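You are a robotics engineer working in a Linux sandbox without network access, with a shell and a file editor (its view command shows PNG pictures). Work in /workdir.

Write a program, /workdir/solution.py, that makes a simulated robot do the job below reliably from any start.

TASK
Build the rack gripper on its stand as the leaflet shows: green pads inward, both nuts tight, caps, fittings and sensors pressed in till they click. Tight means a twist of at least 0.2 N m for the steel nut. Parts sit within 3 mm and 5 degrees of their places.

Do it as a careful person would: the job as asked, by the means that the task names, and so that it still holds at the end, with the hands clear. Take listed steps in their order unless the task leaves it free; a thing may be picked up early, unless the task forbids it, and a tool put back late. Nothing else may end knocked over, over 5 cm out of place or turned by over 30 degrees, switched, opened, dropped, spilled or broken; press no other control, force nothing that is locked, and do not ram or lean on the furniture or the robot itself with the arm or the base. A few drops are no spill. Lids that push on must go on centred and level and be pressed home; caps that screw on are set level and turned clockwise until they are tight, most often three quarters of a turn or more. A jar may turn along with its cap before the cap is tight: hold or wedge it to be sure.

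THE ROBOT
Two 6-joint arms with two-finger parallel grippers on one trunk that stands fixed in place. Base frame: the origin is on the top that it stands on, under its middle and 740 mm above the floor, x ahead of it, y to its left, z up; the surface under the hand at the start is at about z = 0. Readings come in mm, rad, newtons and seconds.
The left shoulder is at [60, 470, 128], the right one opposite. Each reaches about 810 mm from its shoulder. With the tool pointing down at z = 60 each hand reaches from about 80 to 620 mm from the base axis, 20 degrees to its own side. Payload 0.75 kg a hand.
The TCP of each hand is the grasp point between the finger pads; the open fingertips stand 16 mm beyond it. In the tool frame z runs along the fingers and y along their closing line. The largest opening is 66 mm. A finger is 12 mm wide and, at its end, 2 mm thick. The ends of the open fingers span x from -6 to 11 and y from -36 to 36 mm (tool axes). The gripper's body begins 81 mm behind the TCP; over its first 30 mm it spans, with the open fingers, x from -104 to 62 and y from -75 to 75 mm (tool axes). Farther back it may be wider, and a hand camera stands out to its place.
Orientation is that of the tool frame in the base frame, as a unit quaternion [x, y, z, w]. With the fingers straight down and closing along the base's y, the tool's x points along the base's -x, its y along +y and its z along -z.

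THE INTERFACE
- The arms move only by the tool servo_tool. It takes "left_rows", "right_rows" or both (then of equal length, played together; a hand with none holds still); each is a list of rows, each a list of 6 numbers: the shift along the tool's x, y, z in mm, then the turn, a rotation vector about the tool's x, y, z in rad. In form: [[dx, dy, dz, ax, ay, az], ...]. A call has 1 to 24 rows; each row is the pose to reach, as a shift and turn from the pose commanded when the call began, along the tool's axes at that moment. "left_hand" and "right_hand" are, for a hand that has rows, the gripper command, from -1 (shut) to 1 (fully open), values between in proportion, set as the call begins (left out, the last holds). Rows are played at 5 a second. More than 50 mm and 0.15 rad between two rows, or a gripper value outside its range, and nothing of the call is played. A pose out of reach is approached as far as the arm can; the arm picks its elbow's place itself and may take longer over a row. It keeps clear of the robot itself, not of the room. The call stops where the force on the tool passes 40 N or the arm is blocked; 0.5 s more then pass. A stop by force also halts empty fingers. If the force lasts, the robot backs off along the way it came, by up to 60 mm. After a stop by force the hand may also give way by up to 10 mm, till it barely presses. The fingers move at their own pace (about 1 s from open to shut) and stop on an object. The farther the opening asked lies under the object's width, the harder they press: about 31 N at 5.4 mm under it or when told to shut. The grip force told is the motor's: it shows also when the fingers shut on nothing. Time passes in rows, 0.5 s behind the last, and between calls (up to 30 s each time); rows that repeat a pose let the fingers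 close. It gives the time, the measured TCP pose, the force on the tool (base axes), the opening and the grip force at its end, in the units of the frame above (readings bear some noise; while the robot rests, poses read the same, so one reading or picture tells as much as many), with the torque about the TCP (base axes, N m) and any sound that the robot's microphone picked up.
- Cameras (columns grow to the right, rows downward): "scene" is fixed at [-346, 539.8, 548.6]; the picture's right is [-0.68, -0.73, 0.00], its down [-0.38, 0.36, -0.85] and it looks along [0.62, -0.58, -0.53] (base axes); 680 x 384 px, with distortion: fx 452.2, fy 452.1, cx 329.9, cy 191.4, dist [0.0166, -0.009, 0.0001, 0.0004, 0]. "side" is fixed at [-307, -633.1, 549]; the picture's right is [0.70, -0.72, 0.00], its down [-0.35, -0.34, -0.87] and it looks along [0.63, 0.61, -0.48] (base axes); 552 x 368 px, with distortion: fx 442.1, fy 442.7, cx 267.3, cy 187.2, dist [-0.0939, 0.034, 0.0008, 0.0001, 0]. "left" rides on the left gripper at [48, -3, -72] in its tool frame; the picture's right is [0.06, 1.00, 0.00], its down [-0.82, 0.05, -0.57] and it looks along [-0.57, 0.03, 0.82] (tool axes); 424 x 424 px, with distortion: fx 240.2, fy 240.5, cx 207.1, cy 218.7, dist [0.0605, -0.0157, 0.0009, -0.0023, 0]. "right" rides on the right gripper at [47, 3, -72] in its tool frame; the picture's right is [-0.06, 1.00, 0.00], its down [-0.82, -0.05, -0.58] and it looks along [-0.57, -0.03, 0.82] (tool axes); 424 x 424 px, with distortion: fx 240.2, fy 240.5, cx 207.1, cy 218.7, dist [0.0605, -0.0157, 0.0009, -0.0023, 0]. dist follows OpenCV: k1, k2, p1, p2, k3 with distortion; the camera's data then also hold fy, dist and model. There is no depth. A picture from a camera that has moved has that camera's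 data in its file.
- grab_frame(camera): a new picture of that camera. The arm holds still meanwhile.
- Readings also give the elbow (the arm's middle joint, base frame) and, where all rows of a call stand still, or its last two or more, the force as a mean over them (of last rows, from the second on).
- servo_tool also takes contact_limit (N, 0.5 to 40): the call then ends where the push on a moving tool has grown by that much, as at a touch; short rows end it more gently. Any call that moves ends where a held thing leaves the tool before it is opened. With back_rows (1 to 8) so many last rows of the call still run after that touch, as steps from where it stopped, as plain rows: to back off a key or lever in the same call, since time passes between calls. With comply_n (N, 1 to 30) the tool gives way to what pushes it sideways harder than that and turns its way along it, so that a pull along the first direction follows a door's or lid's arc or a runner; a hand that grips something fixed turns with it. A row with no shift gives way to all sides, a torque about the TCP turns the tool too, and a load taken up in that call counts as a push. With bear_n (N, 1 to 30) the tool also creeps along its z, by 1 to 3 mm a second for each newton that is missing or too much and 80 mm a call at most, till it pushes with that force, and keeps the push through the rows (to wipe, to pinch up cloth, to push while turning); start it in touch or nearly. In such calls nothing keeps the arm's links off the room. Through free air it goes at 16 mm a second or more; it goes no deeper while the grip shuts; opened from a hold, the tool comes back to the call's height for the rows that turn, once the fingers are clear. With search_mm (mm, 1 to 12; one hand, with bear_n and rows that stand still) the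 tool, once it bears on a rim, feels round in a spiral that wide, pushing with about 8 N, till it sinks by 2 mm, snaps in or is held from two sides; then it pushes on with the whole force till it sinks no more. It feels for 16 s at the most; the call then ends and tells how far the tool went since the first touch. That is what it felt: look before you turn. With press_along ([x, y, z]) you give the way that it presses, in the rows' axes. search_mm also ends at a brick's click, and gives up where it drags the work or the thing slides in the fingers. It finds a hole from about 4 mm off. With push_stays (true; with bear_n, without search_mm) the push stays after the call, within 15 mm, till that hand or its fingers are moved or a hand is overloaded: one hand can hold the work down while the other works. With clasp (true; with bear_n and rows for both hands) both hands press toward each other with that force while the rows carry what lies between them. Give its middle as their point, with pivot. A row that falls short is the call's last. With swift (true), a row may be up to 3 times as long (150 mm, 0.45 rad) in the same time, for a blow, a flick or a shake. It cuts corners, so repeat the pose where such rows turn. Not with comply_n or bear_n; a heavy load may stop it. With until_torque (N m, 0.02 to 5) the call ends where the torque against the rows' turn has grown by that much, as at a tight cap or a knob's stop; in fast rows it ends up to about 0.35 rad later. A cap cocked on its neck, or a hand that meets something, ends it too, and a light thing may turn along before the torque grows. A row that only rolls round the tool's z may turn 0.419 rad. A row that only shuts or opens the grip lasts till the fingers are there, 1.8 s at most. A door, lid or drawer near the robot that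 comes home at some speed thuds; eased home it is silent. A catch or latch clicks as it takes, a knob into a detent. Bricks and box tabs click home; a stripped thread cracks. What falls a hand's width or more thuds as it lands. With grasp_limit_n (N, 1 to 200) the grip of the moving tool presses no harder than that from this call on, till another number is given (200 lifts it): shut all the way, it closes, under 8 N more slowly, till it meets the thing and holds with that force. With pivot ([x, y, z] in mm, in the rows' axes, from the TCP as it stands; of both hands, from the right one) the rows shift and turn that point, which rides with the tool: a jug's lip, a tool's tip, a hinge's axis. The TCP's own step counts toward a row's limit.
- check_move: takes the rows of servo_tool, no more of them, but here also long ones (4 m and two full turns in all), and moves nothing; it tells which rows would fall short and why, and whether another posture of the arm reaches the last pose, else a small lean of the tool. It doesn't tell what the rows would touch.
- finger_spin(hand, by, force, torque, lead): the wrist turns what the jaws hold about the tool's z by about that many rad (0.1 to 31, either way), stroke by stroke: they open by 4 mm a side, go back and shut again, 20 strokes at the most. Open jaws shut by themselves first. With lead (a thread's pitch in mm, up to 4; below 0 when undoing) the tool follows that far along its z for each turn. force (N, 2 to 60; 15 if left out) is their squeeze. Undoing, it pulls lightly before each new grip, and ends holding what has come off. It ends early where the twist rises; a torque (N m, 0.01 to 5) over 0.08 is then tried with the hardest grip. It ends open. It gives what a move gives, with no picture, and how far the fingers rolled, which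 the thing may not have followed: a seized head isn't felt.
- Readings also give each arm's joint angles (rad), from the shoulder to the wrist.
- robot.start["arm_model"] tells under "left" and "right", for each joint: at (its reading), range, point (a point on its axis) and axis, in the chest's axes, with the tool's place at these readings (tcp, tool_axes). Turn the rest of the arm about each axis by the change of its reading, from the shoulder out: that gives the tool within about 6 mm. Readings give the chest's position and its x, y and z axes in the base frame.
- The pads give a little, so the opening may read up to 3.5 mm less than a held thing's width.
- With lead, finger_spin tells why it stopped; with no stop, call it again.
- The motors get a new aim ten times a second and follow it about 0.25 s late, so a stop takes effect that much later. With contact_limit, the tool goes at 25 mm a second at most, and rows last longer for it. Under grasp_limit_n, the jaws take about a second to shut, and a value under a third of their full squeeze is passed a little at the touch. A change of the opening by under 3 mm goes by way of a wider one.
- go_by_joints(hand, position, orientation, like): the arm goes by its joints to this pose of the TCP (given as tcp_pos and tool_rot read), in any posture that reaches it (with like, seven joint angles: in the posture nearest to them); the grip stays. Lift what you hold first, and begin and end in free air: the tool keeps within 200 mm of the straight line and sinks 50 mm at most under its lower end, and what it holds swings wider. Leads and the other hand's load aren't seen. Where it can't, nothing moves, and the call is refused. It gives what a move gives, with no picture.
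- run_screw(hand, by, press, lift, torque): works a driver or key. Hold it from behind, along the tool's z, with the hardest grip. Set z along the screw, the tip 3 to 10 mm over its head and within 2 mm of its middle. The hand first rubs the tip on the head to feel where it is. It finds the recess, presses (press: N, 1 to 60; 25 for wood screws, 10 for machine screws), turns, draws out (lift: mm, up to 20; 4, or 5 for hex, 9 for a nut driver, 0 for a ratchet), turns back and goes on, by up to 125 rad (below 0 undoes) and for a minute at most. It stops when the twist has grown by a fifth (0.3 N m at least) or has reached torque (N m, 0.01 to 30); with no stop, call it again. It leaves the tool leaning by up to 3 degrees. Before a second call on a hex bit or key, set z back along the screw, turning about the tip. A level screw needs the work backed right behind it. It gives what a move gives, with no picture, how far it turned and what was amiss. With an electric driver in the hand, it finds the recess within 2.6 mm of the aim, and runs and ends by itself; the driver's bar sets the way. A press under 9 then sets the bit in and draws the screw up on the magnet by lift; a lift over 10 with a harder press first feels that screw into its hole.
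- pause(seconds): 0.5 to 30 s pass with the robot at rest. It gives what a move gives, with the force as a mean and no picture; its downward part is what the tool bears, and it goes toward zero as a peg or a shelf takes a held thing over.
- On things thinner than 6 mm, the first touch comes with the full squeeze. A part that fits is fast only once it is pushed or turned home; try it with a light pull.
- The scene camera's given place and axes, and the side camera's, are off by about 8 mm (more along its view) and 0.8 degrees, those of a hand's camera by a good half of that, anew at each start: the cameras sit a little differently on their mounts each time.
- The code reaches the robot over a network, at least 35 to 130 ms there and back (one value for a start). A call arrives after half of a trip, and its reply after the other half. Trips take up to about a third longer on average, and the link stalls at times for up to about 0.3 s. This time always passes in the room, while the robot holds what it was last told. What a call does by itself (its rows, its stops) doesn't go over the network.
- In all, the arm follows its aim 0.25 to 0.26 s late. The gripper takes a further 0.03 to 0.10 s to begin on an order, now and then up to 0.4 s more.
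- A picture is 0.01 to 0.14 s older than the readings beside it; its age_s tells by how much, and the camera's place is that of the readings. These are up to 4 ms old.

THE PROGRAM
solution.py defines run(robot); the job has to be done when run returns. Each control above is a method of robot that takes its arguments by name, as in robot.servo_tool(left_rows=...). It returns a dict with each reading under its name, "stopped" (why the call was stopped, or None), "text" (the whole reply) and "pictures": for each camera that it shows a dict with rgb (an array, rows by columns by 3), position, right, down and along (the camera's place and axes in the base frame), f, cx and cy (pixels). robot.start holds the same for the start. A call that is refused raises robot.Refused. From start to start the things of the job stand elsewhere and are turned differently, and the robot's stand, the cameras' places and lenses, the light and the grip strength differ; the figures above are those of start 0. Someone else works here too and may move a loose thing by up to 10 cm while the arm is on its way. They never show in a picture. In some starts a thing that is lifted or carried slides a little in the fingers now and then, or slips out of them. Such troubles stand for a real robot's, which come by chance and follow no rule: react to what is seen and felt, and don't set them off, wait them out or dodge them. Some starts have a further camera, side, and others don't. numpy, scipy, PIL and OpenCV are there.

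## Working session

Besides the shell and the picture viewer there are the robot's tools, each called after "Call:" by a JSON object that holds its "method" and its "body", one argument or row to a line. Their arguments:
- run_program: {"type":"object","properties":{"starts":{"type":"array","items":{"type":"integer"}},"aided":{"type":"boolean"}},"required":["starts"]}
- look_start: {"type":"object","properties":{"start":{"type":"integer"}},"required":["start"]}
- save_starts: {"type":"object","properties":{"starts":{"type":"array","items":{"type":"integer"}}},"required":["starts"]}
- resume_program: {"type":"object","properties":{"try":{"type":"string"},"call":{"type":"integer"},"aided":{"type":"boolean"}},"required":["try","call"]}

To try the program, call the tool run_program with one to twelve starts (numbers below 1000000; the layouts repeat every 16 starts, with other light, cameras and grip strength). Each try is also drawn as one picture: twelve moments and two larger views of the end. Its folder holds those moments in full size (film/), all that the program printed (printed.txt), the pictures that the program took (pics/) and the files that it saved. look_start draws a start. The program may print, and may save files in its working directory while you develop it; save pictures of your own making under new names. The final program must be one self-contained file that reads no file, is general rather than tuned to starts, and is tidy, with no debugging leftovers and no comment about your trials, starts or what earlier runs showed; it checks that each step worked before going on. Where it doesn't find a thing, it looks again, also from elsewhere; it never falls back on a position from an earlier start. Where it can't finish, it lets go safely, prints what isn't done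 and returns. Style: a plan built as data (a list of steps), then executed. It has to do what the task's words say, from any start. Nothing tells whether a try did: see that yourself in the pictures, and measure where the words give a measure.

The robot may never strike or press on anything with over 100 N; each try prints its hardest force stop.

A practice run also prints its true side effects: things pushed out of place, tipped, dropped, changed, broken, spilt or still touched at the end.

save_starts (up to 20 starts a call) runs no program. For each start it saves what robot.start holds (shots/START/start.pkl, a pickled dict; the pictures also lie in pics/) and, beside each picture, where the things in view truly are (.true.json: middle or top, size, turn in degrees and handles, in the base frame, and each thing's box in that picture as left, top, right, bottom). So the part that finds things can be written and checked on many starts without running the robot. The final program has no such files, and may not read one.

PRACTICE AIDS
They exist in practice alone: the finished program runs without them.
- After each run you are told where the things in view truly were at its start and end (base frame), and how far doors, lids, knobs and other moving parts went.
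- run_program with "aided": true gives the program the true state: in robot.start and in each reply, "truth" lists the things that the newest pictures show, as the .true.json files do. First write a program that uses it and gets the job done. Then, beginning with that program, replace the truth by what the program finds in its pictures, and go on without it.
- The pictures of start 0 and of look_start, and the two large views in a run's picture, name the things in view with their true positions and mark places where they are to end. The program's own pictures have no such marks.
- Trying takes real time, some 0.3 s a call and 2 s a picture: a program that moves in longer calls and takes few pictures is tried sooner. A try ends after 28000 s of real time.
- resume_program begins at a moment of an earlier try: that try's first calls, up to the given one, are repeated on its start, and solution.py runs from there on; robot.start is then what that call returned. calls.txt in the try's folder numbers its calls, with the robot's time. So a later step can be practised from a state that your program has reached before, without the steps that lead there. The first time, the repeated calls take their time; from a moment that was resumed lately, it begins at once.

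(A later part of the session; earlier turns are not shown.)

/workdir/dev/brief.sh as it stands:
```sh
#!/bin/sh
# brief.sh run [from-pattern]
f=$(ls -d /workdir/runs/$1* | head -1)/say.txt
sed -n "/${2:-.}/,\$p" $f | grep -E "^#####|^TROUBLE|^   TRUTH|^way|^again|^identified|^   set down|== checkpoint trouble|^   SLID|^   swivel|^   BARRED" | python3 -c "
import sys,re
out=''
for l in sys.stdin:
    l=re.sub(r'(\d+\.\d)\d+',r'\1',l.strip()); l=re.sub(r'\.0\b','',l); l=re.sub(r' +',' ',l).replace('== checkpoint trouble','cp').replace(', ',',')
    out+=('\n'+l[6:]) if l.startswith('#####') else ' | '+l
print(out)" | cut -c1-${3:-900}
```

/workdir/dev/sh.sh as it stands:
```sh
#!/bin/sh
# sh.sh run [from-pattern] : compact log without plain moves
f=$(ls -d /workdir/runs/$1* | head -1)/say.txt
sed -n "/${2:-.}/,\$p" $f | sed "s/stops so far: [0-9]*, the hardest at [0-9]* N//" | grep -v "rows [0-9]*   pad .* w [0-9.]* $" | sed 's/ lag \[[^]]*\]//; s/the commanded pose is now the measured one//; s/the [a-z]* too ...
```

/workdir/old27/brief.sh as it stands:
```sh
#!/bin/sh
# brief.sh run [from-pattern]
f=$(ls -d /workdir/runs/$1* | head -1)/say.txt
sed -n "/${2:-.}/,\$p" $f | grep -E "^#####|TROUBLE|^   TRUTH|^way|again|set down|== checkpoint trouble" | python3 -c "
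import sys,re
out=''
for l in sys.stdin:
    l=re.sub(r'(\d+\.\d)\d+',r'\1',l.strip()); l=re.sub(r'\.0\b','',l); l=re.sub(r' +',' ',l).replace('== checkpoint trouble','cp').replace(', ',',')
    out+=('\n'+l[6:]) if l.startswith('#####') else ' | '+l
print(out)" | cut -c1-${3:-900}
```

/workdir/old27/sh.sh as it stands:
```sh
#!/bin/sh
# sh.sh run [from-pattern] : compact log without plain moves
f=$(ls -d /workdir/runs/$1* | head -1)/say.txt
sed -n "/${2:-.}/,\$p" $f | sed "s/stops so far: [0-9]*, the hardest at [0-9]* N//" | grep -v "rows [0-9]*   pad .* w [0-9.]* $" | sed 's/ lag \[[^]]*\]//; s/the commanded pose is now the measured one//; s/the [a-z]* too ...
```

Call:
{"method": "run_program", "body": {
  "starts": [139,140,141,142,143,144,145,146],
  "aided": true
}}

```text
start 139: the program ran to its end; ended at 3254 s after 2316 calls; force stops 2, the hardest at 41 N; side effects: none; picture: runs/030_start139/film.png
truly, at the start (base frame, mm): wrist plate middle [430.0, 229.0, 5.0], turned -133.0 degrees; gripper housing middle [200.0, 293.0, 9.0], turned -171.0 degrees; brass pinion middle [174.0, -52.0, 11.0], turned 23.0 degrees; gripper cover middle [419.0, 343.0, 4.0], turned 44.0 degrees; toothed jaw middle [492.0, -382.0, 21.0], turned -44.0 degrees; gripper finger middle [421.0, -15.0, 40.0], turned 21.0 degrees; toothed jaw middle [592.0, -264.0, 21.0], turned 158.0 degrees; gripper finger middle [431.0, 127.0, 40.0], turned 0.0 degrees; steel nut middle [207.0, -327.0, 8.0], turned 125.0 degrees; finger cap middle [201.0, 165.0, 8.0], turned 14.0 degrees; air fitting middle [430.0, -79.0, 14.0], turned -107.0 degrees; jaw sensor middle [408.0, -327.0, 20.0], turned 172.0 degrees; steel nut middle [214.0, 2.0, 8.0], turned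 -96.0 degrees; finger cap middle [285.0, -145.0, 8.0], turned -60.0 degrees; air fitting middle [118.0, -239.0, 14.0], turned -129.0 degrees; jaw sensor middle [271.0, -221.0, 20.0], turned -153.0 degrees
truly, at the end (base frame, mm): wrist plate middle [315.0, 39.0, 39.0], turned 90.0 degrees; gripper housing middle [316.0, 39.0, 53.0], turned -90.0 degrees; brass pinion middle [315.0, 39.0, 62.0], turned -67.0 degrees; gripper cover middle [315.0, 39.0, 66.0], turned -90.0 degrees; toothed jaw middle [315.0, 64.0, 72.0], turned 91.0 degrees; gripper finger middle [421.0, -15.0, 40.0], turned 21.0 degrees; toothed jaw middle [316.0, 16.0, 72.0], turned -90.0 degrees; gripper finger middle [431.0, 130.0, 40.0], turned 7.0 degrees; steel nut middle [315.0, 68.0, 78.0], turned -180.0 degrees; finger cap middle [201.0, 165.0, 8.0], turned 14.0 degrees; air fitting middle [430.0, -79.0, 14.0], turned -107.0 degrees; jaw sensor middle [408.0, -327.0, 20.0], turned 172.0 degrees; steel nut middle [481.0, 151.0, 13.0], turned -109.0 degrees; finger cap middle [285.0, -145.0, 8.0], turned -60.0 degrees; air fitting middle [118.0, -239.0, 14.0], turned -129.0 degrees; jaw sensor middle [271.0, -221.0, 20.0], turned -153.0 degrees
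start on its stud: left nut: the left nut is not on its seat
start on its stud: right nut: no nut was found
start on its stud: right nut: no nut was found
start on its stud: right nut: no nut was found
start on its stud: right nut: no nut was found
start on its stud: right nut: no nut was found
start on its stud: right nut: no nut was found
Not done: start on its stud: right nut, tighten: right nut, mount: left finger, mount: rig

start 140: the program ran to its end; ended at 1891 s after 1369 calls; force stops 2, the hardest at 40 N; side effects: none; picture: runs/030_start140/film.png
truly, at the start (base frame, mm): wrist plate middle [345.0, 173.0, 5.0], turned -81.0 degrees; gripper housing middle [152.0, 208.0, 9.0], turned 126.0 degrees; brass pinion middle [601.0, -342.0, 11.0], turned 166.0 degrees; gripper cover middle [446.0, 160.0, 4.0], turned 5.0 degrees; toothed jaw middle [210.0, -219.0, 21.0], turned 49.0 degrees; gripper finger middle [277.0, -341.0, 40.0], turned 91.0 degrees; toothed jaw middle [78.0, -286.0, 21.0], turned 47.0 degrees; gripper finger middle [483.0, -320.0, 40.0], turned -87.0 degrees; steel nut middle [307.0, -413.0, 8.0], turned 156.0 degrees; finger cap middle [310.0, -154.0, 8.0], turned 155.0 degrees; air fitting middle [353.0, -211.0, 14.0], turned 136.0 degrees; jaw sensor middle [278.0, -117.0, 20.0], turned 70.0 degrees; steel nut middle [512.0, -152.0, 8.0], turned 72.0 degrees; finger cap middle [248.0, -76.0, 8.0], turned -138.0 degrees; air fitting middle [456.0, 102.0, 14.0], turned 123.0 degrees; jaw sensor middle [481.0, -16.0, 20.0], turned -148.0 degrees
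truly, at the end (base frame, mm): wrist plate middle [364.0, -11.0, 39.0], turned -90.0 degrees; gripper housing middle [365.0, -10.0, 53.0], turned -91.0 degrees; brass pinion middle [365.0, -10.0, 62.0], turned -107.0 degrees; gripper cover middle [365.0, -10.0, 66.0], turned -90.0 degrees; toothed jaw middle [365.0, -34.0, 72.0], turned -91.0 degrees; gripper finger middle [365.0, 58.0, 113.0], turned 90.0 degrees; toothed jaw middle [365.0, 13.0, 72.0], turned 89.0 degrees; gripper finger middle [363.0, -79.0, 113.0], turned -91.0 degrees; steel nut middle [365.0, 18.0, 78.0], turned -15.0 degrees; finger cap middle [366.0, 49.0, 92.0], turned 125.0 degrees; air fitting middle [321.0, -79.0, 62.0], turned 136.0 degrees; jaw sensor middle [408.0, 59.0, 66.0], turned -22.0 degrees; steel nut middle [365.0, -38.0, 78.0], turned -84.0 degrees; finger cap middle [364.0, -71.0, 92.0], turned -138.0 degrees; air fitting middle [324.0, 61.0, 62.0], turned -115.0 degrees; jaw sensor middle [405.0, -81.0, 66.0], turned -44.0 degrees
The gripper is built.

start 141: the program ran to its end; ended at 2770 s after 2016 calls; force stops 0; side effects: none; picture: runs/030_start141/film.png
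truly, at the start (base frame, mm): wrist plate middle [353.0, 353.0, 5.0], turned 177.0 degrees; gripper housing middle [280.0, 212.0, 9.0], turned 144.0 degrees; brass pinion middle [302.0, -321.0, 11.0], turned -62.0 degrees; gripper cover middle [475.0, -30.0, 4.0], turned -82.0 degrees; toothed jaw middle [313.0, -464.0, 21.0], turned 156.0 degrees; gripper finger middle [487.0, -334.0, 40.0], turned -136.0 degrees; toothed jaw middle [286.0, -231.0, 21.0], turned 75.0 degrees; gripper finger middle [520.0, -262.0, 40.0], turned 151.0 degrees; steel nut middle [133.0, -308.0, 8.0], turned -53.0 degrees; finger cap middle [422.0, -311.0, 8.0], turned 22.0 degrees; air fitting middle [478.0, -17.0, 22.0], turned 103.0 degrees; jaw sensor middle [518.0, -440.0, 20.0], turned 161.0 degrees; steel nut middle [220.0, -304.0, 8.0], turned -78.0 degrees; finger cap middle [405.0, -433.0, 8.0], turned 106.0 degrees; air fitting middle [264.0, -108.0, 14.0], turned 112.0 degrees; jaw sensor middle [177.0, -150.0, 20.0], turned 17.0 degrees
truly, at the end (base frame, mm): wrist plate middle [366.0, -10.0, 39.0], turned -90.0 degrees; gripper housing middle [365.0, -10.0, 53.0], turned -90.0 degrees; brass pinion middle [365.0, -11.0, 62.0], turned -43.0 degrees; gripper cover middle [365.0, -10.0, 66.0], turned -91.0 degrees; toothed jaw middle [366.0, 10.0, 72.0], turned 89.0 degrees; gripper finger middle [364.0, -79.0, 113.0], turned -89.0 degrees; toothed jaw middle [365.0, -34.0, 72.0], turned -90.0 degrees; gripper finger middle [367.0, 54.0, 113.0], turned 89.0 degrees; steel nut middle [365.0, 18.0, 78.0], turned -169.0 degrees; finger cap middle [365.0, -56.0, 92.0], turned -115.0 degrees; air fitting middle [143.0, -1.0, 14.0], turned 87.0 degrees; jaw sensor middle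 [518.0, -440.0, 20.0], turned 161.0 degrees; steel nut middle [365.0, -38.0, 78.0], turned 165.0 degrees; finger cap middle [366.0, 46.0, 92.0], turned 135.0 degrees; air fitting middle [264.0, -108.0, 14.0], turned 112.0 degrees; jaw sensor middle [177.0, -150.0, 20.0], turned 17.0 degrees
mount: pinion: the pinion has slid too far in the fingers
plug in: right cap: the right cap is not on its seat
plug in: right cap: no cap was found
plug in: right cap: no cap was found
plug in: right cap: no cap was found
plug in: right cap: no cap was found
plug in: right cap: no cap was found
Not done: plug in: right cap, press home: right cap, centre: left jaw, centre: right jaw,

start 142: the program ran to its end; ended at 1990 s after 1563 calls; force stops 0; side effects: none; picture: runs/030_start142/film.png
truly, at the start (base frame, mm): wrist plate middle [415.0, 220.0, 5.0], turned 23.0 degrees; gripper housing middle [156.0, 287.0, 9.0], turned 33.0 degrees; brass pinion middle [113.0, -58.0, 11.0], turned 169.0 degrees; gripper cover middle [365.0, 421.0, 4.0], turned 134.0 degrees; toothed jaw middle [256.0, -240.0, 21.0], turned -38.0 degrees; gripper finger middle [367.0, -297.0, 40.0], turned 48.0 degrees; toothed jaw middle [44.0, -120.0, 21.0], turned -81.0 degrees; gripper finger middle [430.0, -177.0, 40.0], turned 68.0 degrees; steel nut middle [46.0, -330.0, 8.0], turned -7.0 degrees; finger cap middle [402.0, -55.0, 8.0], turned 54.0 degrees; air fitting middle [273.0, -151.0, 14.0], turned -158.0 degrees; jaw sensor middle [483.0, -204.0, 20.0], turned 155.0 degrees; steel nut middle [444.0, -261.0, 8.0], turned -10.0 degrees; finger cap middle [527.0, -249.0, 8.0], turned -176.0 degrees; air fitting middle [338.0, -390.0, 14.0], turned -179.0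 degrees; jaw sensor middle [408.0, -363.0, 20.0], turned 22.0 degrees
truly, at the end (base frame, mm): wrist plate middle [316.0, 39.0, 39.0], turned -90.0 degrees; gripper housing middle [315.0, 39.0, 53.0], turned -90.0 degrees; brass pinion middle [315.0, 39.0, 63.0], turned 77.0 degrees; gripper cover middle [417.0, 82.0, 12.0], turned -45.0 degrees; toothed jaw middle [315.0, 15.0, 73.0], turned -90.0 degrees; gripper finger middle [367.0, -297.0, 40.0], turned 48.0 degrees; toothed jaw middle [315.0, 63.0, 73.0], turned 90.0 degrees; gripper finger middle [430.0, -177.0, 40.0], turned 68.0 degrees; steel nut middle [46.0, -330.0, 8.0], turned -7.0 degrees; finger cap middle [402.0, -55.0, 8.0], turned 54.0 degrees; air fitting middle [273.0, -151.0, 14.0], turned -158.0 degrees; jaw sensor middle [483.0, -204.0, 20.0], turned 155.0 degrees; steel nut middle [444.0, -261.0, 8.0], turned -10.0 degrees; finger cap middle [527.0, -249.0, 8.0], turned -176.0 degrees; air fitting middle [338.0, -390.0, 14.0], turned -179.0 degrees; jaw sensor middle [408.0, -363.0, 20.0], turned 22.0 degrees
mount: cover: the cover slipped out of the hand
mount: cover: no cover was found
mount: cover: no cover was found
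mount: cover: no cover was found
mount: cover: no cover was found
mount: cover: no cover was found
Not done: mount: cover, start on its stud: left nut, tighten: left nut, start on its stud:

start 143: the program ran to its end; ended at 1788 s after 1305 calls; force stops 0; side effects: none; picture: runs/030_start143/film.png
truly, at the start (base frame, mm): wrist plate middle [123.0, 31.0, 5.0], turned 79.0 degrees; gripper housing middle [165.0, 300.0, 9.0], turned -171.0 degrees; brass pinion middle [174.0, -260.0, 11.0], turned -48.0 degrees; gripper cover middle [399.0, 156.0, 4.0], turned -161.0 degrees; toothed jaw middle [49.0, -125.0, 21.0], turned 76.0 degrees; gripper finger middle [617.0, -395.0, 40.0], turned 178.0 degrees; toothed jaw middle [340.0, -198.0, 21.0], turned -97.0 degrees; gripper finger middle [452.0, -340.0, 40.0], turned 29.0 degrees; steel nut middle [396.0, -406.0, 8.0], turned -2.0 degrees; finger cap middle [470.0, -103.0, 8.0], turned 66.0 degrees; air fitting middle [87.0, -334.0, 14.0], turned 139.0 degrees; jaw sensor middle [307.0, 149.0, 20.0], turned -155.0 degrees; steel nut middle [236.0, -176.0, 8.0], turned -86.0 degrees; finger cap middle [594.0, -353.0, 8.0], turned 109.0 degrees; air fitting middle [536.0, -302.0, 14.0], turned 2.0 degrees; jaw sensor middle [258.0, -334.0, 20.0], turned -16.0 degrees
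truly, at the end (base frame, mm): wrist plate middle [365.0, -10.0, 39.0], turned -90.0 degrees; gripper housing middle [365.0, -10.0, 53.0], turned -90.0 degrees; brass pinion middle [366.0, -10.0, 62.0], turned 43.0 degrees; gripper cover middle [365.0, -11.0, 66.0], turned -90.0 degrees; toothed jaw middle [366.0, -34.0, 72.0], turned -90.0 degrees; gripper finger middle [366.0, -79.0, 113.0], turned -91.0 degrees; toothed jaw middle [366.0, 15.0, 72.0], turned 90.0 degrees; gripper finger middle [366.0, 60.0, 113.0], turned 91.0 degrees; steel nut middle [365.0, -38.0, 78.0], turned -100.0 degrees; finger cap middle [198.0, -19.0, 8.0], turned 11.0 degrees; air fitting middle [87.0, -334.0, 14.0], turned 139.0 degrees; jaw sensor middle [307.0, 149.0, 20.0], turned -155.0 degrees; steel nut middle [365.0, 18.0, 78.0], turned 172.0 degrees; finger cap middle [366.0, 52.0, 92.0], turned -159.0 degrees; air fitting middle [536.0, -302.0, 14.0], turned 2.0 degrees; jaw sensor middle [258.0, -334.0, 20.0], turned -16.0 degrees
start on its stud: left nut: the nut has slid too far in the fingers
start on its stud: left nut: the nut is not where it was
mount: right finger: the finger is not where it was
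plug in: right cap: the cap has slid too far in the fingers
plug in: right cap: the cap is not where it was
plug in: right cap: row 8 steps farther than a row can; nothing moved
plug in: right cap: row 7 steps farther than a row can; nothing moved
plug in: right cap: row 7 steps farther than a row can; nothing moved
plug in: right cap: row 7 steps farther than a row can; nothing moved
While withdrawing: row 8 steps farther than a row can; nothing moved
While withdrawing: row 8 steps farther than a row can; nothing moved
Not done: plug in: right cap, press home: right cap, centre: left jaw, centre: right jaw,

start 144: the program ran to its end; ended at 2812 s after 2184 calls; force stops 0; side effects: none; picture: runs/030_start144/film.png
truly, at the start (base frame, mm): wrist plate middle [326.0, 291.0, 5.0], turned 90.0 degrees; gripper housing middle [148.0, 258.0, 9.0], turned -8.0 degrees; brass pinion middle [415.0, 123.0, 11.0], turned 45.0 degrees; gripper cover middle [449.0, 315.0, 4.0], turned -9.0 degrees; toothed jaw middle [52.0, -212.0, 21.0], turned -155.0 degrees; gripper finger middle [413.0, -223.0, 40.0], turned 84.0 degrees; toothed jaw middle [527.0, -286.0, 21.0], turned 154.0 degrees; gripper finger middle [286.0, -163.0, 40.0], turned 125.0 degrees; steel nut middle [263.0, -384.0, 8.0], turned -147.0 degrees; finger cap middle [443.0, 17.0, 8.0], turned -137.0 degrees; air fitting middle [118.0, 107.0, 14.0], turned 63.0 degrees; jaw sensor middle [136.0, -38.0, 20.0], turned 119.0 degrees; steel nut middle [182.0, -135.0, 8.0], turned -54.0 degrees; finger cap middle [127.0, -114.0, 8.0], turned -100.0 degrees; air fitting middle [310.0, -267.0, 14.0], turned -112.0 degrees; jaw sensor middle [398.0, -329.0, 20.0], turned -81.0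 degrees
truly, at the end (base frame, mm): wrist plate middle [316.0, 39.0, 39.0], turned -90.0 degrees; gripper housing middle [316.0, 39.0, 53.0], turned -90.0 degrees; brass pinion middle [316.0, 39.0, 62.0], turned -44.0 degrees; gripper cover middle [315.0, 40.0, 66.0], turned -90.0 degrees; toothed jaw middle [316.0, 16.0, 72.0], turned -89.0 degrees; gripper finger middle [315.0, 110.0, 113.0], turned 90.0 degrees; toothed jaw middle [315.0, 65.0, 72.0], turned 90.0 degrees; gripper finger middle [317.0, -29.0, 113.0], turned -89.0 degrees; steel nut middle [315.0, 12.0, 78.0], turned 113.0 degrees; finger cap middle [315.0, 101.0, 92.0], turned 59.0 degrees; air fitting middle [118.0, 107.0, 14.0], turned 63.0 degrees; jaw sensor middle [136.0, -38.0, 20.0], turned 119.0 degrees; steel nut middle [315.0, 68.0, 78.0], turned -170.0 degrees; finger cap middle [487.0, 48.0, 8.0], turned -92.0 degrees; air fitting middle [310.0, -267.0, 14.0], turned -112.0 degrees; jaw sensor middle [398.0, -329.0, 20.0], turned -81.0 degrees
mount: wrist plate: the wrist plate slipped out of the hand
plug in: left cap: the left cap is not on its seat
plug in: right cap: the cap is not where it was
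plug in: right cap: no cap was found
plug in: right cap: no cap was found
plug in: right cap: no cap was found
plug in: right cap: no cap was found
plug in: right cap: no cap was found
Not done: plug in: right cap, press home: right cap, centre: left jaw, centre: right jaw,

start 145: the program ran to its end; ended at 2720 s after 2113 calls; force stops 0; side effects: none; picture: runs/030_start145/film.png
truly, at the start (base frame, mm): wrist plate middle [302.0, 368.0, 5.0], turned -97.0 degrees; gripper housing middle [140.0, 273.0, 9.0], turned 130.0 degrees; brass pinion middle [539.0, -247.0, 11.0], turned 172.0 degrees; gripper cover middle [389.0, 223.0, 4.0], turned -45.0 degrees; toothed jaw middle [176.0, 41.0, 21.0], turned -73.0 degrees; gripper finger middle [445.0, -158.0, 40.0], turned 89.0 degrees; toothed jaw middle [230.0, -183.0, 21.0], turned -104.0 degrees; gripper finger middle [105.0, -277.0, 40.0], turned -139.0 degrees; steel nut middle [98.0, -40.0, 8.0], turned 60.0 degrees; finger cap middle [458.0, 0.0, 8.0], turned 82.0 degrees; air fitting middle [387.0, -281.0, 14.0], turned 0.0 degrees; jaw sensor middle [415.0, -94.0, 20.0], turned 58.0 degrees; steel nut middle [437.0, -428.0, 8.0], turned 15.0 degrees; finger cap middle [428.0, -284.0, 8.0], turned -141.0 degrees; air fitting middle [430.0, 54.0, 14.0], turned 41.0 degrees; jaw sensor middle [303.0, -414.0, 20.0], turned -31.0 degrees
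truly, at the end (base frame, mm): wrist plate middle [315.0, 39.0, 39.0], turned 90.0 degrees; gripper housing middle [315.0, 39.0, 53.0], turned -90.0 degrees; brass pinion middle [315.0, 40.0, 62.0], turned 166.0 degrees; gripper cover middle [315.0, 40.0, 66.0], turned -90.0 degrees; toothed jaw middle [315.0, 62.0, 72.0], turned 90.0 degrees; gripper finger middle [314.0, 107.0, 113.0], turned 92.0 degrees; toothed jaw middle [314.0, 17.0, 72.0], turned -90.0 degrees; gripper finger middle [314.0, -28.0, 113.0], turned -90.0 degrees; steel nut middle [315.0, 68.0, 78.0], turned 5.0 degrees; finger cap middle [315.0, 99.0, 92.0], turned -157.0 degrees; air fitting middle [280.0, -31.0, 66.0], turned 57.0 degrees; jaw sensor middle [415.0, -94.0, 20.0], turned 58.0 degrees; steel nut middle [315.0, 12.0, 78.0], turned -91.0 degrees; finger cap middle [314.0, -20.0, 92.0], turned -50.0 degrees; air fitting middle [273.0, 110.0, 62.0], turned 146.0 degrees; jaw sensor middle [303.0, -414.0, 20.0], turned -31.0 degrees
plug in: right fitting: the right fitting is not on its seat
plug in: right fitting: no fitting was found
plug in: right fitting: no fitting was found
plug in: right fitting: no fitting was found
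plug in: right fitting: no fitting was found
plug in: right fitting: no fitting was found
Not done: plug in: right fitting, press home: right fitting, plug in: left sensor, press h

start 146: the program ran to its end; ended at 2082 s after 1518 calls; force stops 0; side effects: none; picture: runs/030_start146/film.png
truly, at the start (base frame, mm): wrist plate middle [474.0, 345.0, 5.0], turned -64.0 degrees; gripper housing middle [339.0, 365.0, 9.0], turned -94.0 degrees; brass pinion middle [294.0, -299.0, 11.0], turned 29.0 degrees; gripper cover middle [148.0, 150.0, 4.0], turned 167.0 degrees; toothed jaw middle [198.0, -138.0, 21.0], turned 82.0 degrees; gripper finger middle [421.0, -94.0, 40.0], turned 146.0 degrees; toothed jaw middle [280.0, -170.0, 21.0], turned -74.0 degrees; gripper finger middle [504.0, -366.0, 40.0], turned 45.0 degrees; steel nut middle [347.0, -429.0, 8.0], turned -141.0 degrees; finger cap middle [71.0, -173.0, 8.0], turned 54.0 degrees; air fitting middle [426.0, -146.0, 14.0], turned 148.0 degrees; jaw sensor middle [344.0, -305.0, 20.0], turned 145.0 degrees; steel nut middle [619.0, -238.0, 8.0], turned 83.0 degrees; finger cap middle [214.0, -402.0, 8.0], turned 59.0 degrees; air fitting middle [483.0, -258.0, 14.0], turned -172.0 degrees; jaw sensor middle [384.0, -357.0, 20.0], turned -100.0 degrees
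truly, at the end (base frame, mm): wrist plate middle [315.0, 41.0, 39.0], turned 90.0 degrees; gripper housing middle [315.0, 40.0, 53.0], turned -90.0 degrees; gripper cover middle [315.0, 40.0, 66.0], turned -90.0 degrees; toothed jaw middle [315.0, 64.0, 72.0], turned 90.0 degrees; gripper finger middle [315.0, -28.0, 113.0], turned -90.0 degrees; toothed jaw middle [315.0, 18.0, 72.0], turned -90.0 degrees; gripper finger middle [315.0, 109.0, 113.0], turned 90.0 degrees; steel nut middle [315.0, 68.0, 78.0], turned 111.0 degrees; finger cap middle [315.0, 100.0, 92.0], turned -123.0 degrees; air fitting middle [273.0, 110.0, 62.0], turned 178.0 degrees; jaw sensor middle [357.0, -30.0, 66.0], turned 146.0 degrees; steel nut middle [315.0, 12.0, 78.0], turned 94.0 degrees; finger cap middle [315.0, -19.0, 92.0], turned 154.0 degrees; air fitting middle [273.0, -30.0, 62.0], turned -168.0 degrees; jaw sensor middle [357.0, 110.0, 66.0], turned -104.0 degrees; rotor bucket middle [310.0, 530.0, 43.0], turned -90.0 degrees
mount: right jaw: the jaw is not where it was
start on its stud: right nut: the right arm was stopped on its way
start on its stud: right nut: the right arm was stopped on its way
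The gripper is built.
```

```bash
cd /workdir; for s in 139 141 142; do echo "=========== $s"; dev/brief.sh 030_start$s "##### mount: cover" 420 | awk 'NF>0' | awk '/no .* was found/{c++; if(c>1) next} {print}' | grep "|" ; done
```

```text
=========== 139
mount: cover | way True left 2.9 lean 10 yaw 90 [422. 346. 0.] [318.7 41.8 62] [] | TRUTH [([-1,0,66],-90,0)]
start on its stud: left nut | way True left 2.3 lean 0 yaw 75 [216. 4. 0.] [318.4 69.7 70. ] [] | swivel 0.3 0.3 129 [ 3.6 -0 -4.4 -0 6 0] | TROUBLE the left nut is not on its seat | TRUTH [([207,-327,8],125,0),([327,56,84],18,90)] | cp call 673 time 930
start on its stud: left nut | again nut 0.6 [374.8 -90 13.5] 90 -96 | again nut 0.4 [463.9 132. 16. ] 180 0 | again nut 0.3 [302. -66. 0.] 0 0 | again nut 0.3 [448. -40. 0.] 0 0
start on its stud: left nut | way False right 6.5 lean 0 yaw 0 [ 208. -326. 0.] [150. 0. 0.] [] | set down True | TRUTH [([146,0,8],125,0),([327,56,84],18,90)] | way True left 2.5 lean 8.5e-07 yaw 75 [149.6 1.5 -0] [318.3 69 70.1 ] [] | TRUTH [([-29,-1,84],-154,0)]
tighten: left nut | TRUTH [([-29,-1,78],-180,0)]
start on its stud: right nut | again nut 0.6 [374.8 -94 13.5] 90 -96 | again nut 0.6 [ 385.8 -227.6 13.5] 90 168 | again nut 0.5 [500 255.3 13.5] 90 -41.9 | again nut 0.4 [ 388.9 -138. 13.5] 90 -149.9 | TROUBLE no nut was found | TRUTH [([315,68,78],-180,0),([481,151,13],-109,90)] | cp call 1219 time 1692.7
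=========== 141
mount: cover | way True right 8.4 lean 19.9 yaw 89.2 [478. -34. 0.] [370.9 -11.6 61.9 ] ['fitting'] | set down True | TRUTH [([143,-1,14],87,0),([264,-108,14],112,0)] | way True right 12.4 lean 10 yaw -90.7 [480.8 -32.8 -0] [370.5 -11.9 61.9] [] | TRUTH [([0,0,66],-91,0)]
start on its stud: left nut | way False right 8.1 lean 0 yaw 0 [ 132. -308. 0.] [230. 0. 0.] [] | set down True | TRUTH [([223,1,8],-52,0),([220,-304,8],-78,0)] | way True left 4.1 lean 1.2e-06 yaw -90.7 [230. 0.4 -0] [370.5 15.5 69.9] [] | TRUTH [([-28,0,84],-142,0)]
tighten: left nut | TRUTH [([-28,0,78],-170,0)]
start on its stud: right nut | way True right 2.5 lean 2.5e-06 yaw -75.8 [ 225.8 -303 -0] [369.8 -40.3 70] [] | TRUTH [([-28,0,78],-170,0),([28,0,84],-153,0)]
tighten: right nut | TRUTH [([-28,0,78],-169,0),([28,0,78],164,0)]
mount: left finger | way False right 9.1 lean 0 yaw -45 [ 523.6 -263.1 0. ] [230. 40. 0.] [] | SLID [-1.9 -0.1 3.6 -0.4 0.8 -0] | set down True | TRUTH [([487,-334,40],-136,0),([223,42,40],-44,0)] | way True left 4.1 lean 8.5e-07 yaw 89 [229.9 39.8 -0] [371.7 56.3 75] [] | TRUTH [([-65,1,113],90,0)]
mount: right finger | way True right 4.6 lean 10 yaw -90.9 [ 488.2 -338 0] [369.9 -80.6 74.9 ] [] | TRUTH [([68,-1,113],-90,0),([-65,1,113],90,0)]
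plug in: left cap | way True right 7.3 lean 25 yaw 89.1 [ 404. -434. 0.] [371.9 47.5 84.7] [] | TRUTH [([-56,1,92],135,0)]
press home: left cap | TRUTH [([-56,1,92],135,0)]
plug in: right cap | way True right 9.1 lean 19.9 yaw -90.4 [ 422. -312. 0.] [368.8 -71.8 83.9] [] | TROUBLE the right cap is not on its seat | TRUTH [([365,-56,92],-115,32),([366,46,92],135,0)] | cp call 1209 time 1738.7
plug in: right cap | TROUBLE no cap was found | TRUTH [([365,-56,92],-115,32),([366,46,92],135,0)] | cp call 1386 time 1959
=========== 142
mount: cover | way True left 2.4 lean 0 yaw -89.8 [366. 422. 0.] [316.5 40.4 61.9] [] | TROUBLE the cover slipped out of the hand | TRUTH [([417,82,12],-45,9)] | cp call 521 time 624.1
mount: cover | again cover 0.7 [422. 82. 0.] 0 138
mount: cover | again cover 0.7 [422. 82. 0.] 0 132 | again cover 0.3 [42. 38. 0.] 0 78 | again cover 0.3 [ 6. 58. 0.] 0 119.9 | TROUBLE no cover was found | TRUTH [([417,82,12],-45,9)] | cp call 742 time 898.2
```

```bash
cd /workdir; dev/sh.sh 030_start139 "##### start on its stud: left nut" 190 | head -75
```

```text
##### start on its stud: left nut
way True left 2.3629087566016884 lean 0.0 yaw 75.08392938836019 [216.   4.   0.] [318.49  69.78  70.  ] []
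 620 l rows 16 open 43  pad [213.6   2.3  91.7] F [ 1.4 -1.9  4.4] w 43.0 
   622 see stand 0.54 n141 [-0.5 -0.6  0.8] [-0.3 -0.1 -0.4]
   622 see housing 0.53 n168 [ 0.2 -0.2 -0.2] [-0.2 -0.1  0.1]
   622 see nut 0.53 n191 [ 3.   0.3 -1.9] [ 0. -0.  0.]
   626 see nut 0.50 n193 [ 0.8  0.2 -0.4] [ 0.  -0.1  0. ]
pick miss [0.87 0.65 0.11]
   632 see nut 0.48 n192 [-0.2  0.1  0.8] [-0. -0. -0.]
 633 l rows 6 open 0  pad [217.2   2.6   7.5] F [-4.  11.5 -0.2] w 25.7 
   636 see nut held 0.37 n135 [-0.1  0.1  0. ] [-0.1 -0.5  0. ]
   swivel 0.3747891617789398 0.39100984537775196 129 [ 3.64 -0.02 -4.45 -0.06  6.07  0.02]
   636 see nut held 0.37 n135 [-0.1  0.1  0. ] [-0.1 -0.5  0. ]
   636 see nut held wide 0.38 n134 [-0.1  0.1 -0. ] [-0.1 -0.6  0. ]
   640 see nut held 0.54 n135 [ 0.1  0.  -0.2] [ 0.1 -0.   0. ]
   640 see nut held 0.54 n135 [ 0.1  0.  -0.2] [ 0.1 -0.   0. ]
   640 see nut held wide 0.54 n135 [ 0.2  0.1 -0.5] [ 0.2 -0.1  0. ]
   640 see stand 0.81 n86 [-1.5  0.4 -0.4] [ 0.1  0.2 -0.1]
   640 see housing 0.57 n62 [-0.5 -0.3  0.3] [0.  0.2 0. ]
   644 see nut held 0.54 n135 [-0.1 -0.  -0. ] [ 0.1 -0.  -0. ]
   644 see nut held 0.54 n135 [-0.1 -0.  -0. ] [ 0.1 -0.  -0. ]
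   644 see nut held wide 0.54 n135 [-0. -0. -0.] [ 0.2 -0.  -0. ]
   644 see stand 0.85 n73 [-0.4 -0.2 -0.3] [-0.   0.  -0.1]
   644 see housing 0.57 n59 [-0.6 -0.3  0.3] [0.1 0.2 0.1]
align miss [0.9  1.3  0.42]
lowered to 7.2 [1.94 7.16 0.62]
 653 l rows 3 open 57  pad [318.7  66.7  83.8] F [ 0.9 -1.1 -2.3] w 57.6 
   656 see stand 0.86 n79 [-0.7  0.3 -0.1] [-0.1  0.1 -0.2]
   656 see housing 0.58 n261 [-0.5 -0.1  0.1] [0.1 0.1 0.1]
   656 see nut 0.05 n192 [-0.3  0.  -1.6] [ 0. -0.  0.]
   656 see nut wide 0.16 n180 [-0.5 -9.  -1.5] [ 6.6 -4.7 -0. ]
   CHECK 0.16 180 [0.53 8.96 1.54 6.57 4.66 0.  ]
 659 l rows 23 open 66  pad [292.7 108.  168.7] F [ 4.3 -7.1  3. ] w 66.0 
   661 see stand 0.64 n238 [ 0.6 -0.3 -0.6] [-0.1 -0.2 -0.1]
   661 see housing 0.54 n655 [-0.1 -0.2  0.1] [-0.1 -0.   0.2]
   661 see nut 0.07 n196 [-0.7  0.4  0.6] [-0.  -0.2  0. ]
   661 see nut wide 0.21 n196 [-1.2 -5.1  4. ] [ 4.8 -4.4  0. ]
   CHECK 0.21 196 [1.2  5.15 4.   4.77 4.42 0.  ]
 664 l rows 17 open 66  pad [278.1  43.8 175.3] F [-3.5  9.  -5.5] w 66.0 
   666 see stand 0.63 n121 [ 0.1 -0.   0.3] [-0.1 -0.   0. ]
   666 see housing 0.58 n565 [-0.1 -0.  -0.5] [-0.1 -0.   0.1]
   666 see nut 0.09 n196 [-0.3  0.1 -3.7] [ 0.  -0.1  0. ]
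   666 see nut wide 0.20 n196 [-6.2 -6.4  2.4] [ 3.3 -2.6 -0. ]
   CHECK 0.2 196 [6.19 6.4  2.44 3.27 2.57 0.  ]
 670 l rows 29 open 66  pad [358.4  94.5 173. ] F [ 7.1 -7.1  5. ] w 66.0 
   672 see stand 0.53 n210 [-0.6 -0.5  0.2] [-0.2  0.  -0. ]
   672 see housing 0.63 n758 [-0.3  0.1 -0.2] [-0.1 -0.   0.2]
   672 see nut 0.12 n196 [-0.2 -0.8 -3.5] [ 0.1  0.1 -0. ]
   672 see nut wide 0.24 n196 [-5.  -8.1 -4.9] [ 2.8 -6.4 -0. ]
   CHECK 0.24 196 [5.04 8.13 4.86 2.82 6.34 0.  ]
TROUBLE the left nut is not on its seat
   TRUTH [([207.0, -327.0, 8.0], 125.0, 0), ([327.0, 56.0, 84.0], 18.0, 90)]
== checkpoint trouble call 673 time 930.0
##### start on its stud: left nut
 676 l rows 11 open 66  pad [342.5  87.2 256.1] F [ 2.9 -5.1  0.8] w 66.0 
   678 see stand 0.81 n252 [-0.4 -0.8  0.9] [-0.1  0.1 -0.1]
   678 see housing 0.54 n760 [-0.3 -0.1 -0.3] [-0.   0.   0.2]
 681 l rows 14 open 66  pad [319.8  99.5 256.3] F [-3.3  5.3 -6.8] w 66.0 
   683 see stand 0.81 n184 [ 0.2 -0.2  0. ] [-0.  -0.  -0.1]
   683 see housing 0.59 n700 [-0.  -0.1 -0.4] [-0.   0.   0.1]
 686 l rows 14 open 66  pad [290.6  81.2 257.7] F [-4.8  7.  -7.7] w 66.0 
   688 see stand 0.76 n257 [ 0.2  1.1 -0.5] [ 0.1 -0.  -0.1]
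   688 see housing 0.50 n762 [-0.   0.1  0.1] [-0.  -0.   0.1]
 691 l rows 14 open 66  pad [293.3  56.2 262.6] F [ 2.1 -2.4  3.8] w 66.0 
   693 see stand 0.75 n207 [-0.1  0.5  0.2] [ 0.  -0.  -0.1]
   693 see housing 0.51 n721 [0.2 0.2 0.1] [-0.1 -0.1  0.1]
again nut 0.68 [374.84 -90.04  13.54] 90.0 -96.0
 698 r rows 17 open 66  pad [ 344.8 -133.8  102.1] F [0.5 0.5 5.6] w 66.0 
   700 see stand 0.80 n104 [ 0.2 -0.7  1.1] [-0.1 -0.1  0. ]
   700 see housing 0.63 n248 [ 0.3  0.3 -0. ] [ 0.  -0.   0.1]
 703 r rows 17 open 66  pad [ 411.5 -128.   106.7] F [ 0.2 -1.   0. ] w 66.0 
   705 see stand 0.58 n188 [ 0.5 -0.1  0.2] [-0. -0. -0.]
   705 see housing 0.56 n483 [ 0.   0.2 -0. ] [0.1 0.  0.1]
 709 r rows 29 open 66  pad [338.9 -67.1 108.4] F [2.  2.6 4. ] w 66.0 
   711 see stand 0.71 n14 [ 0.1 -0.5  0.4] [ 0.1 -0.1 -0.4]
```

```bash
cd /workdir; grep -E "^ *6(4[0-9]|5[0-5]) l " runs/030_start139/say.txt | cut -c1-170; python3 dev/sv.py 030_start139 636 640 644 656 661 666 -z
```

```text
 641 l rows 3   pad [318.1  68.  108.3] lag [-1 32  1  6  5  1] F [  5.2 -10.7   2.5] w 25.7 
 642 l rows 2   pad [317.2  66.6 102.9] lag [-1 31  5  3 -1  1] F [  6.8 -10.6   1.4] w 25.7 
 645 l rows 2   pad [318.4  67.7 103. ] lag [-1 29  6 -3 -7  6] F [ 4.9 -7.6  0.3] w 25.7 
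 646 l rows 4   pad [317.9  66.9  97.5] lag [-1  8  2  2  4  2] F [-1.5  2.4  2.8] w 25.7 
 647 l rows 2   pad [318.5  66.4  95.7] lag [-1 11 -9 -2 11  1] F [-0.2 -0.2  4.5] w 25.7 
 648 l rows 2   pad [317.4  68.1  90. ] lag [-1 10 -2 -2  7  0] F [ 2.3 -3.   5.1] w 25.7 
 649 l rows 2   pad [318.1  67.4  89.5] lag [-1  5 -2 -2  7  1] F [ 1.1 -1.6  5.2] w 25.7 
 650 l rows 2   pad [317.7  67.9  87.3] lag [-2 -3  8  0 -3  1] F [ 0.2 -1.7  8.8] w 25.7 
 651 l rows 2   pad [318.8  66.   87.2] lag [-3 -4 13  2 -5 -1] F [-8.1 12.2  1.6] w 25.4 
 652 l rows 2   pad [318.6  65.6  86.4] lag [-3 -5  2  0 -4  0] F [ 4.  -7.6 12.1] w 25.4 
 653 l rows 3 open 57  pad [318.7  66.7  83.8] lag [ 1 28 12  1  0  3] F [ 0.9 -1.1 -2.3] w 57.6 
 654 l rows 6   pad [318.8  66.7 131.4] lag [ 1 42 17  0 -6  4] F [-0.2 -0.9 -6.3] w 57.6 
```

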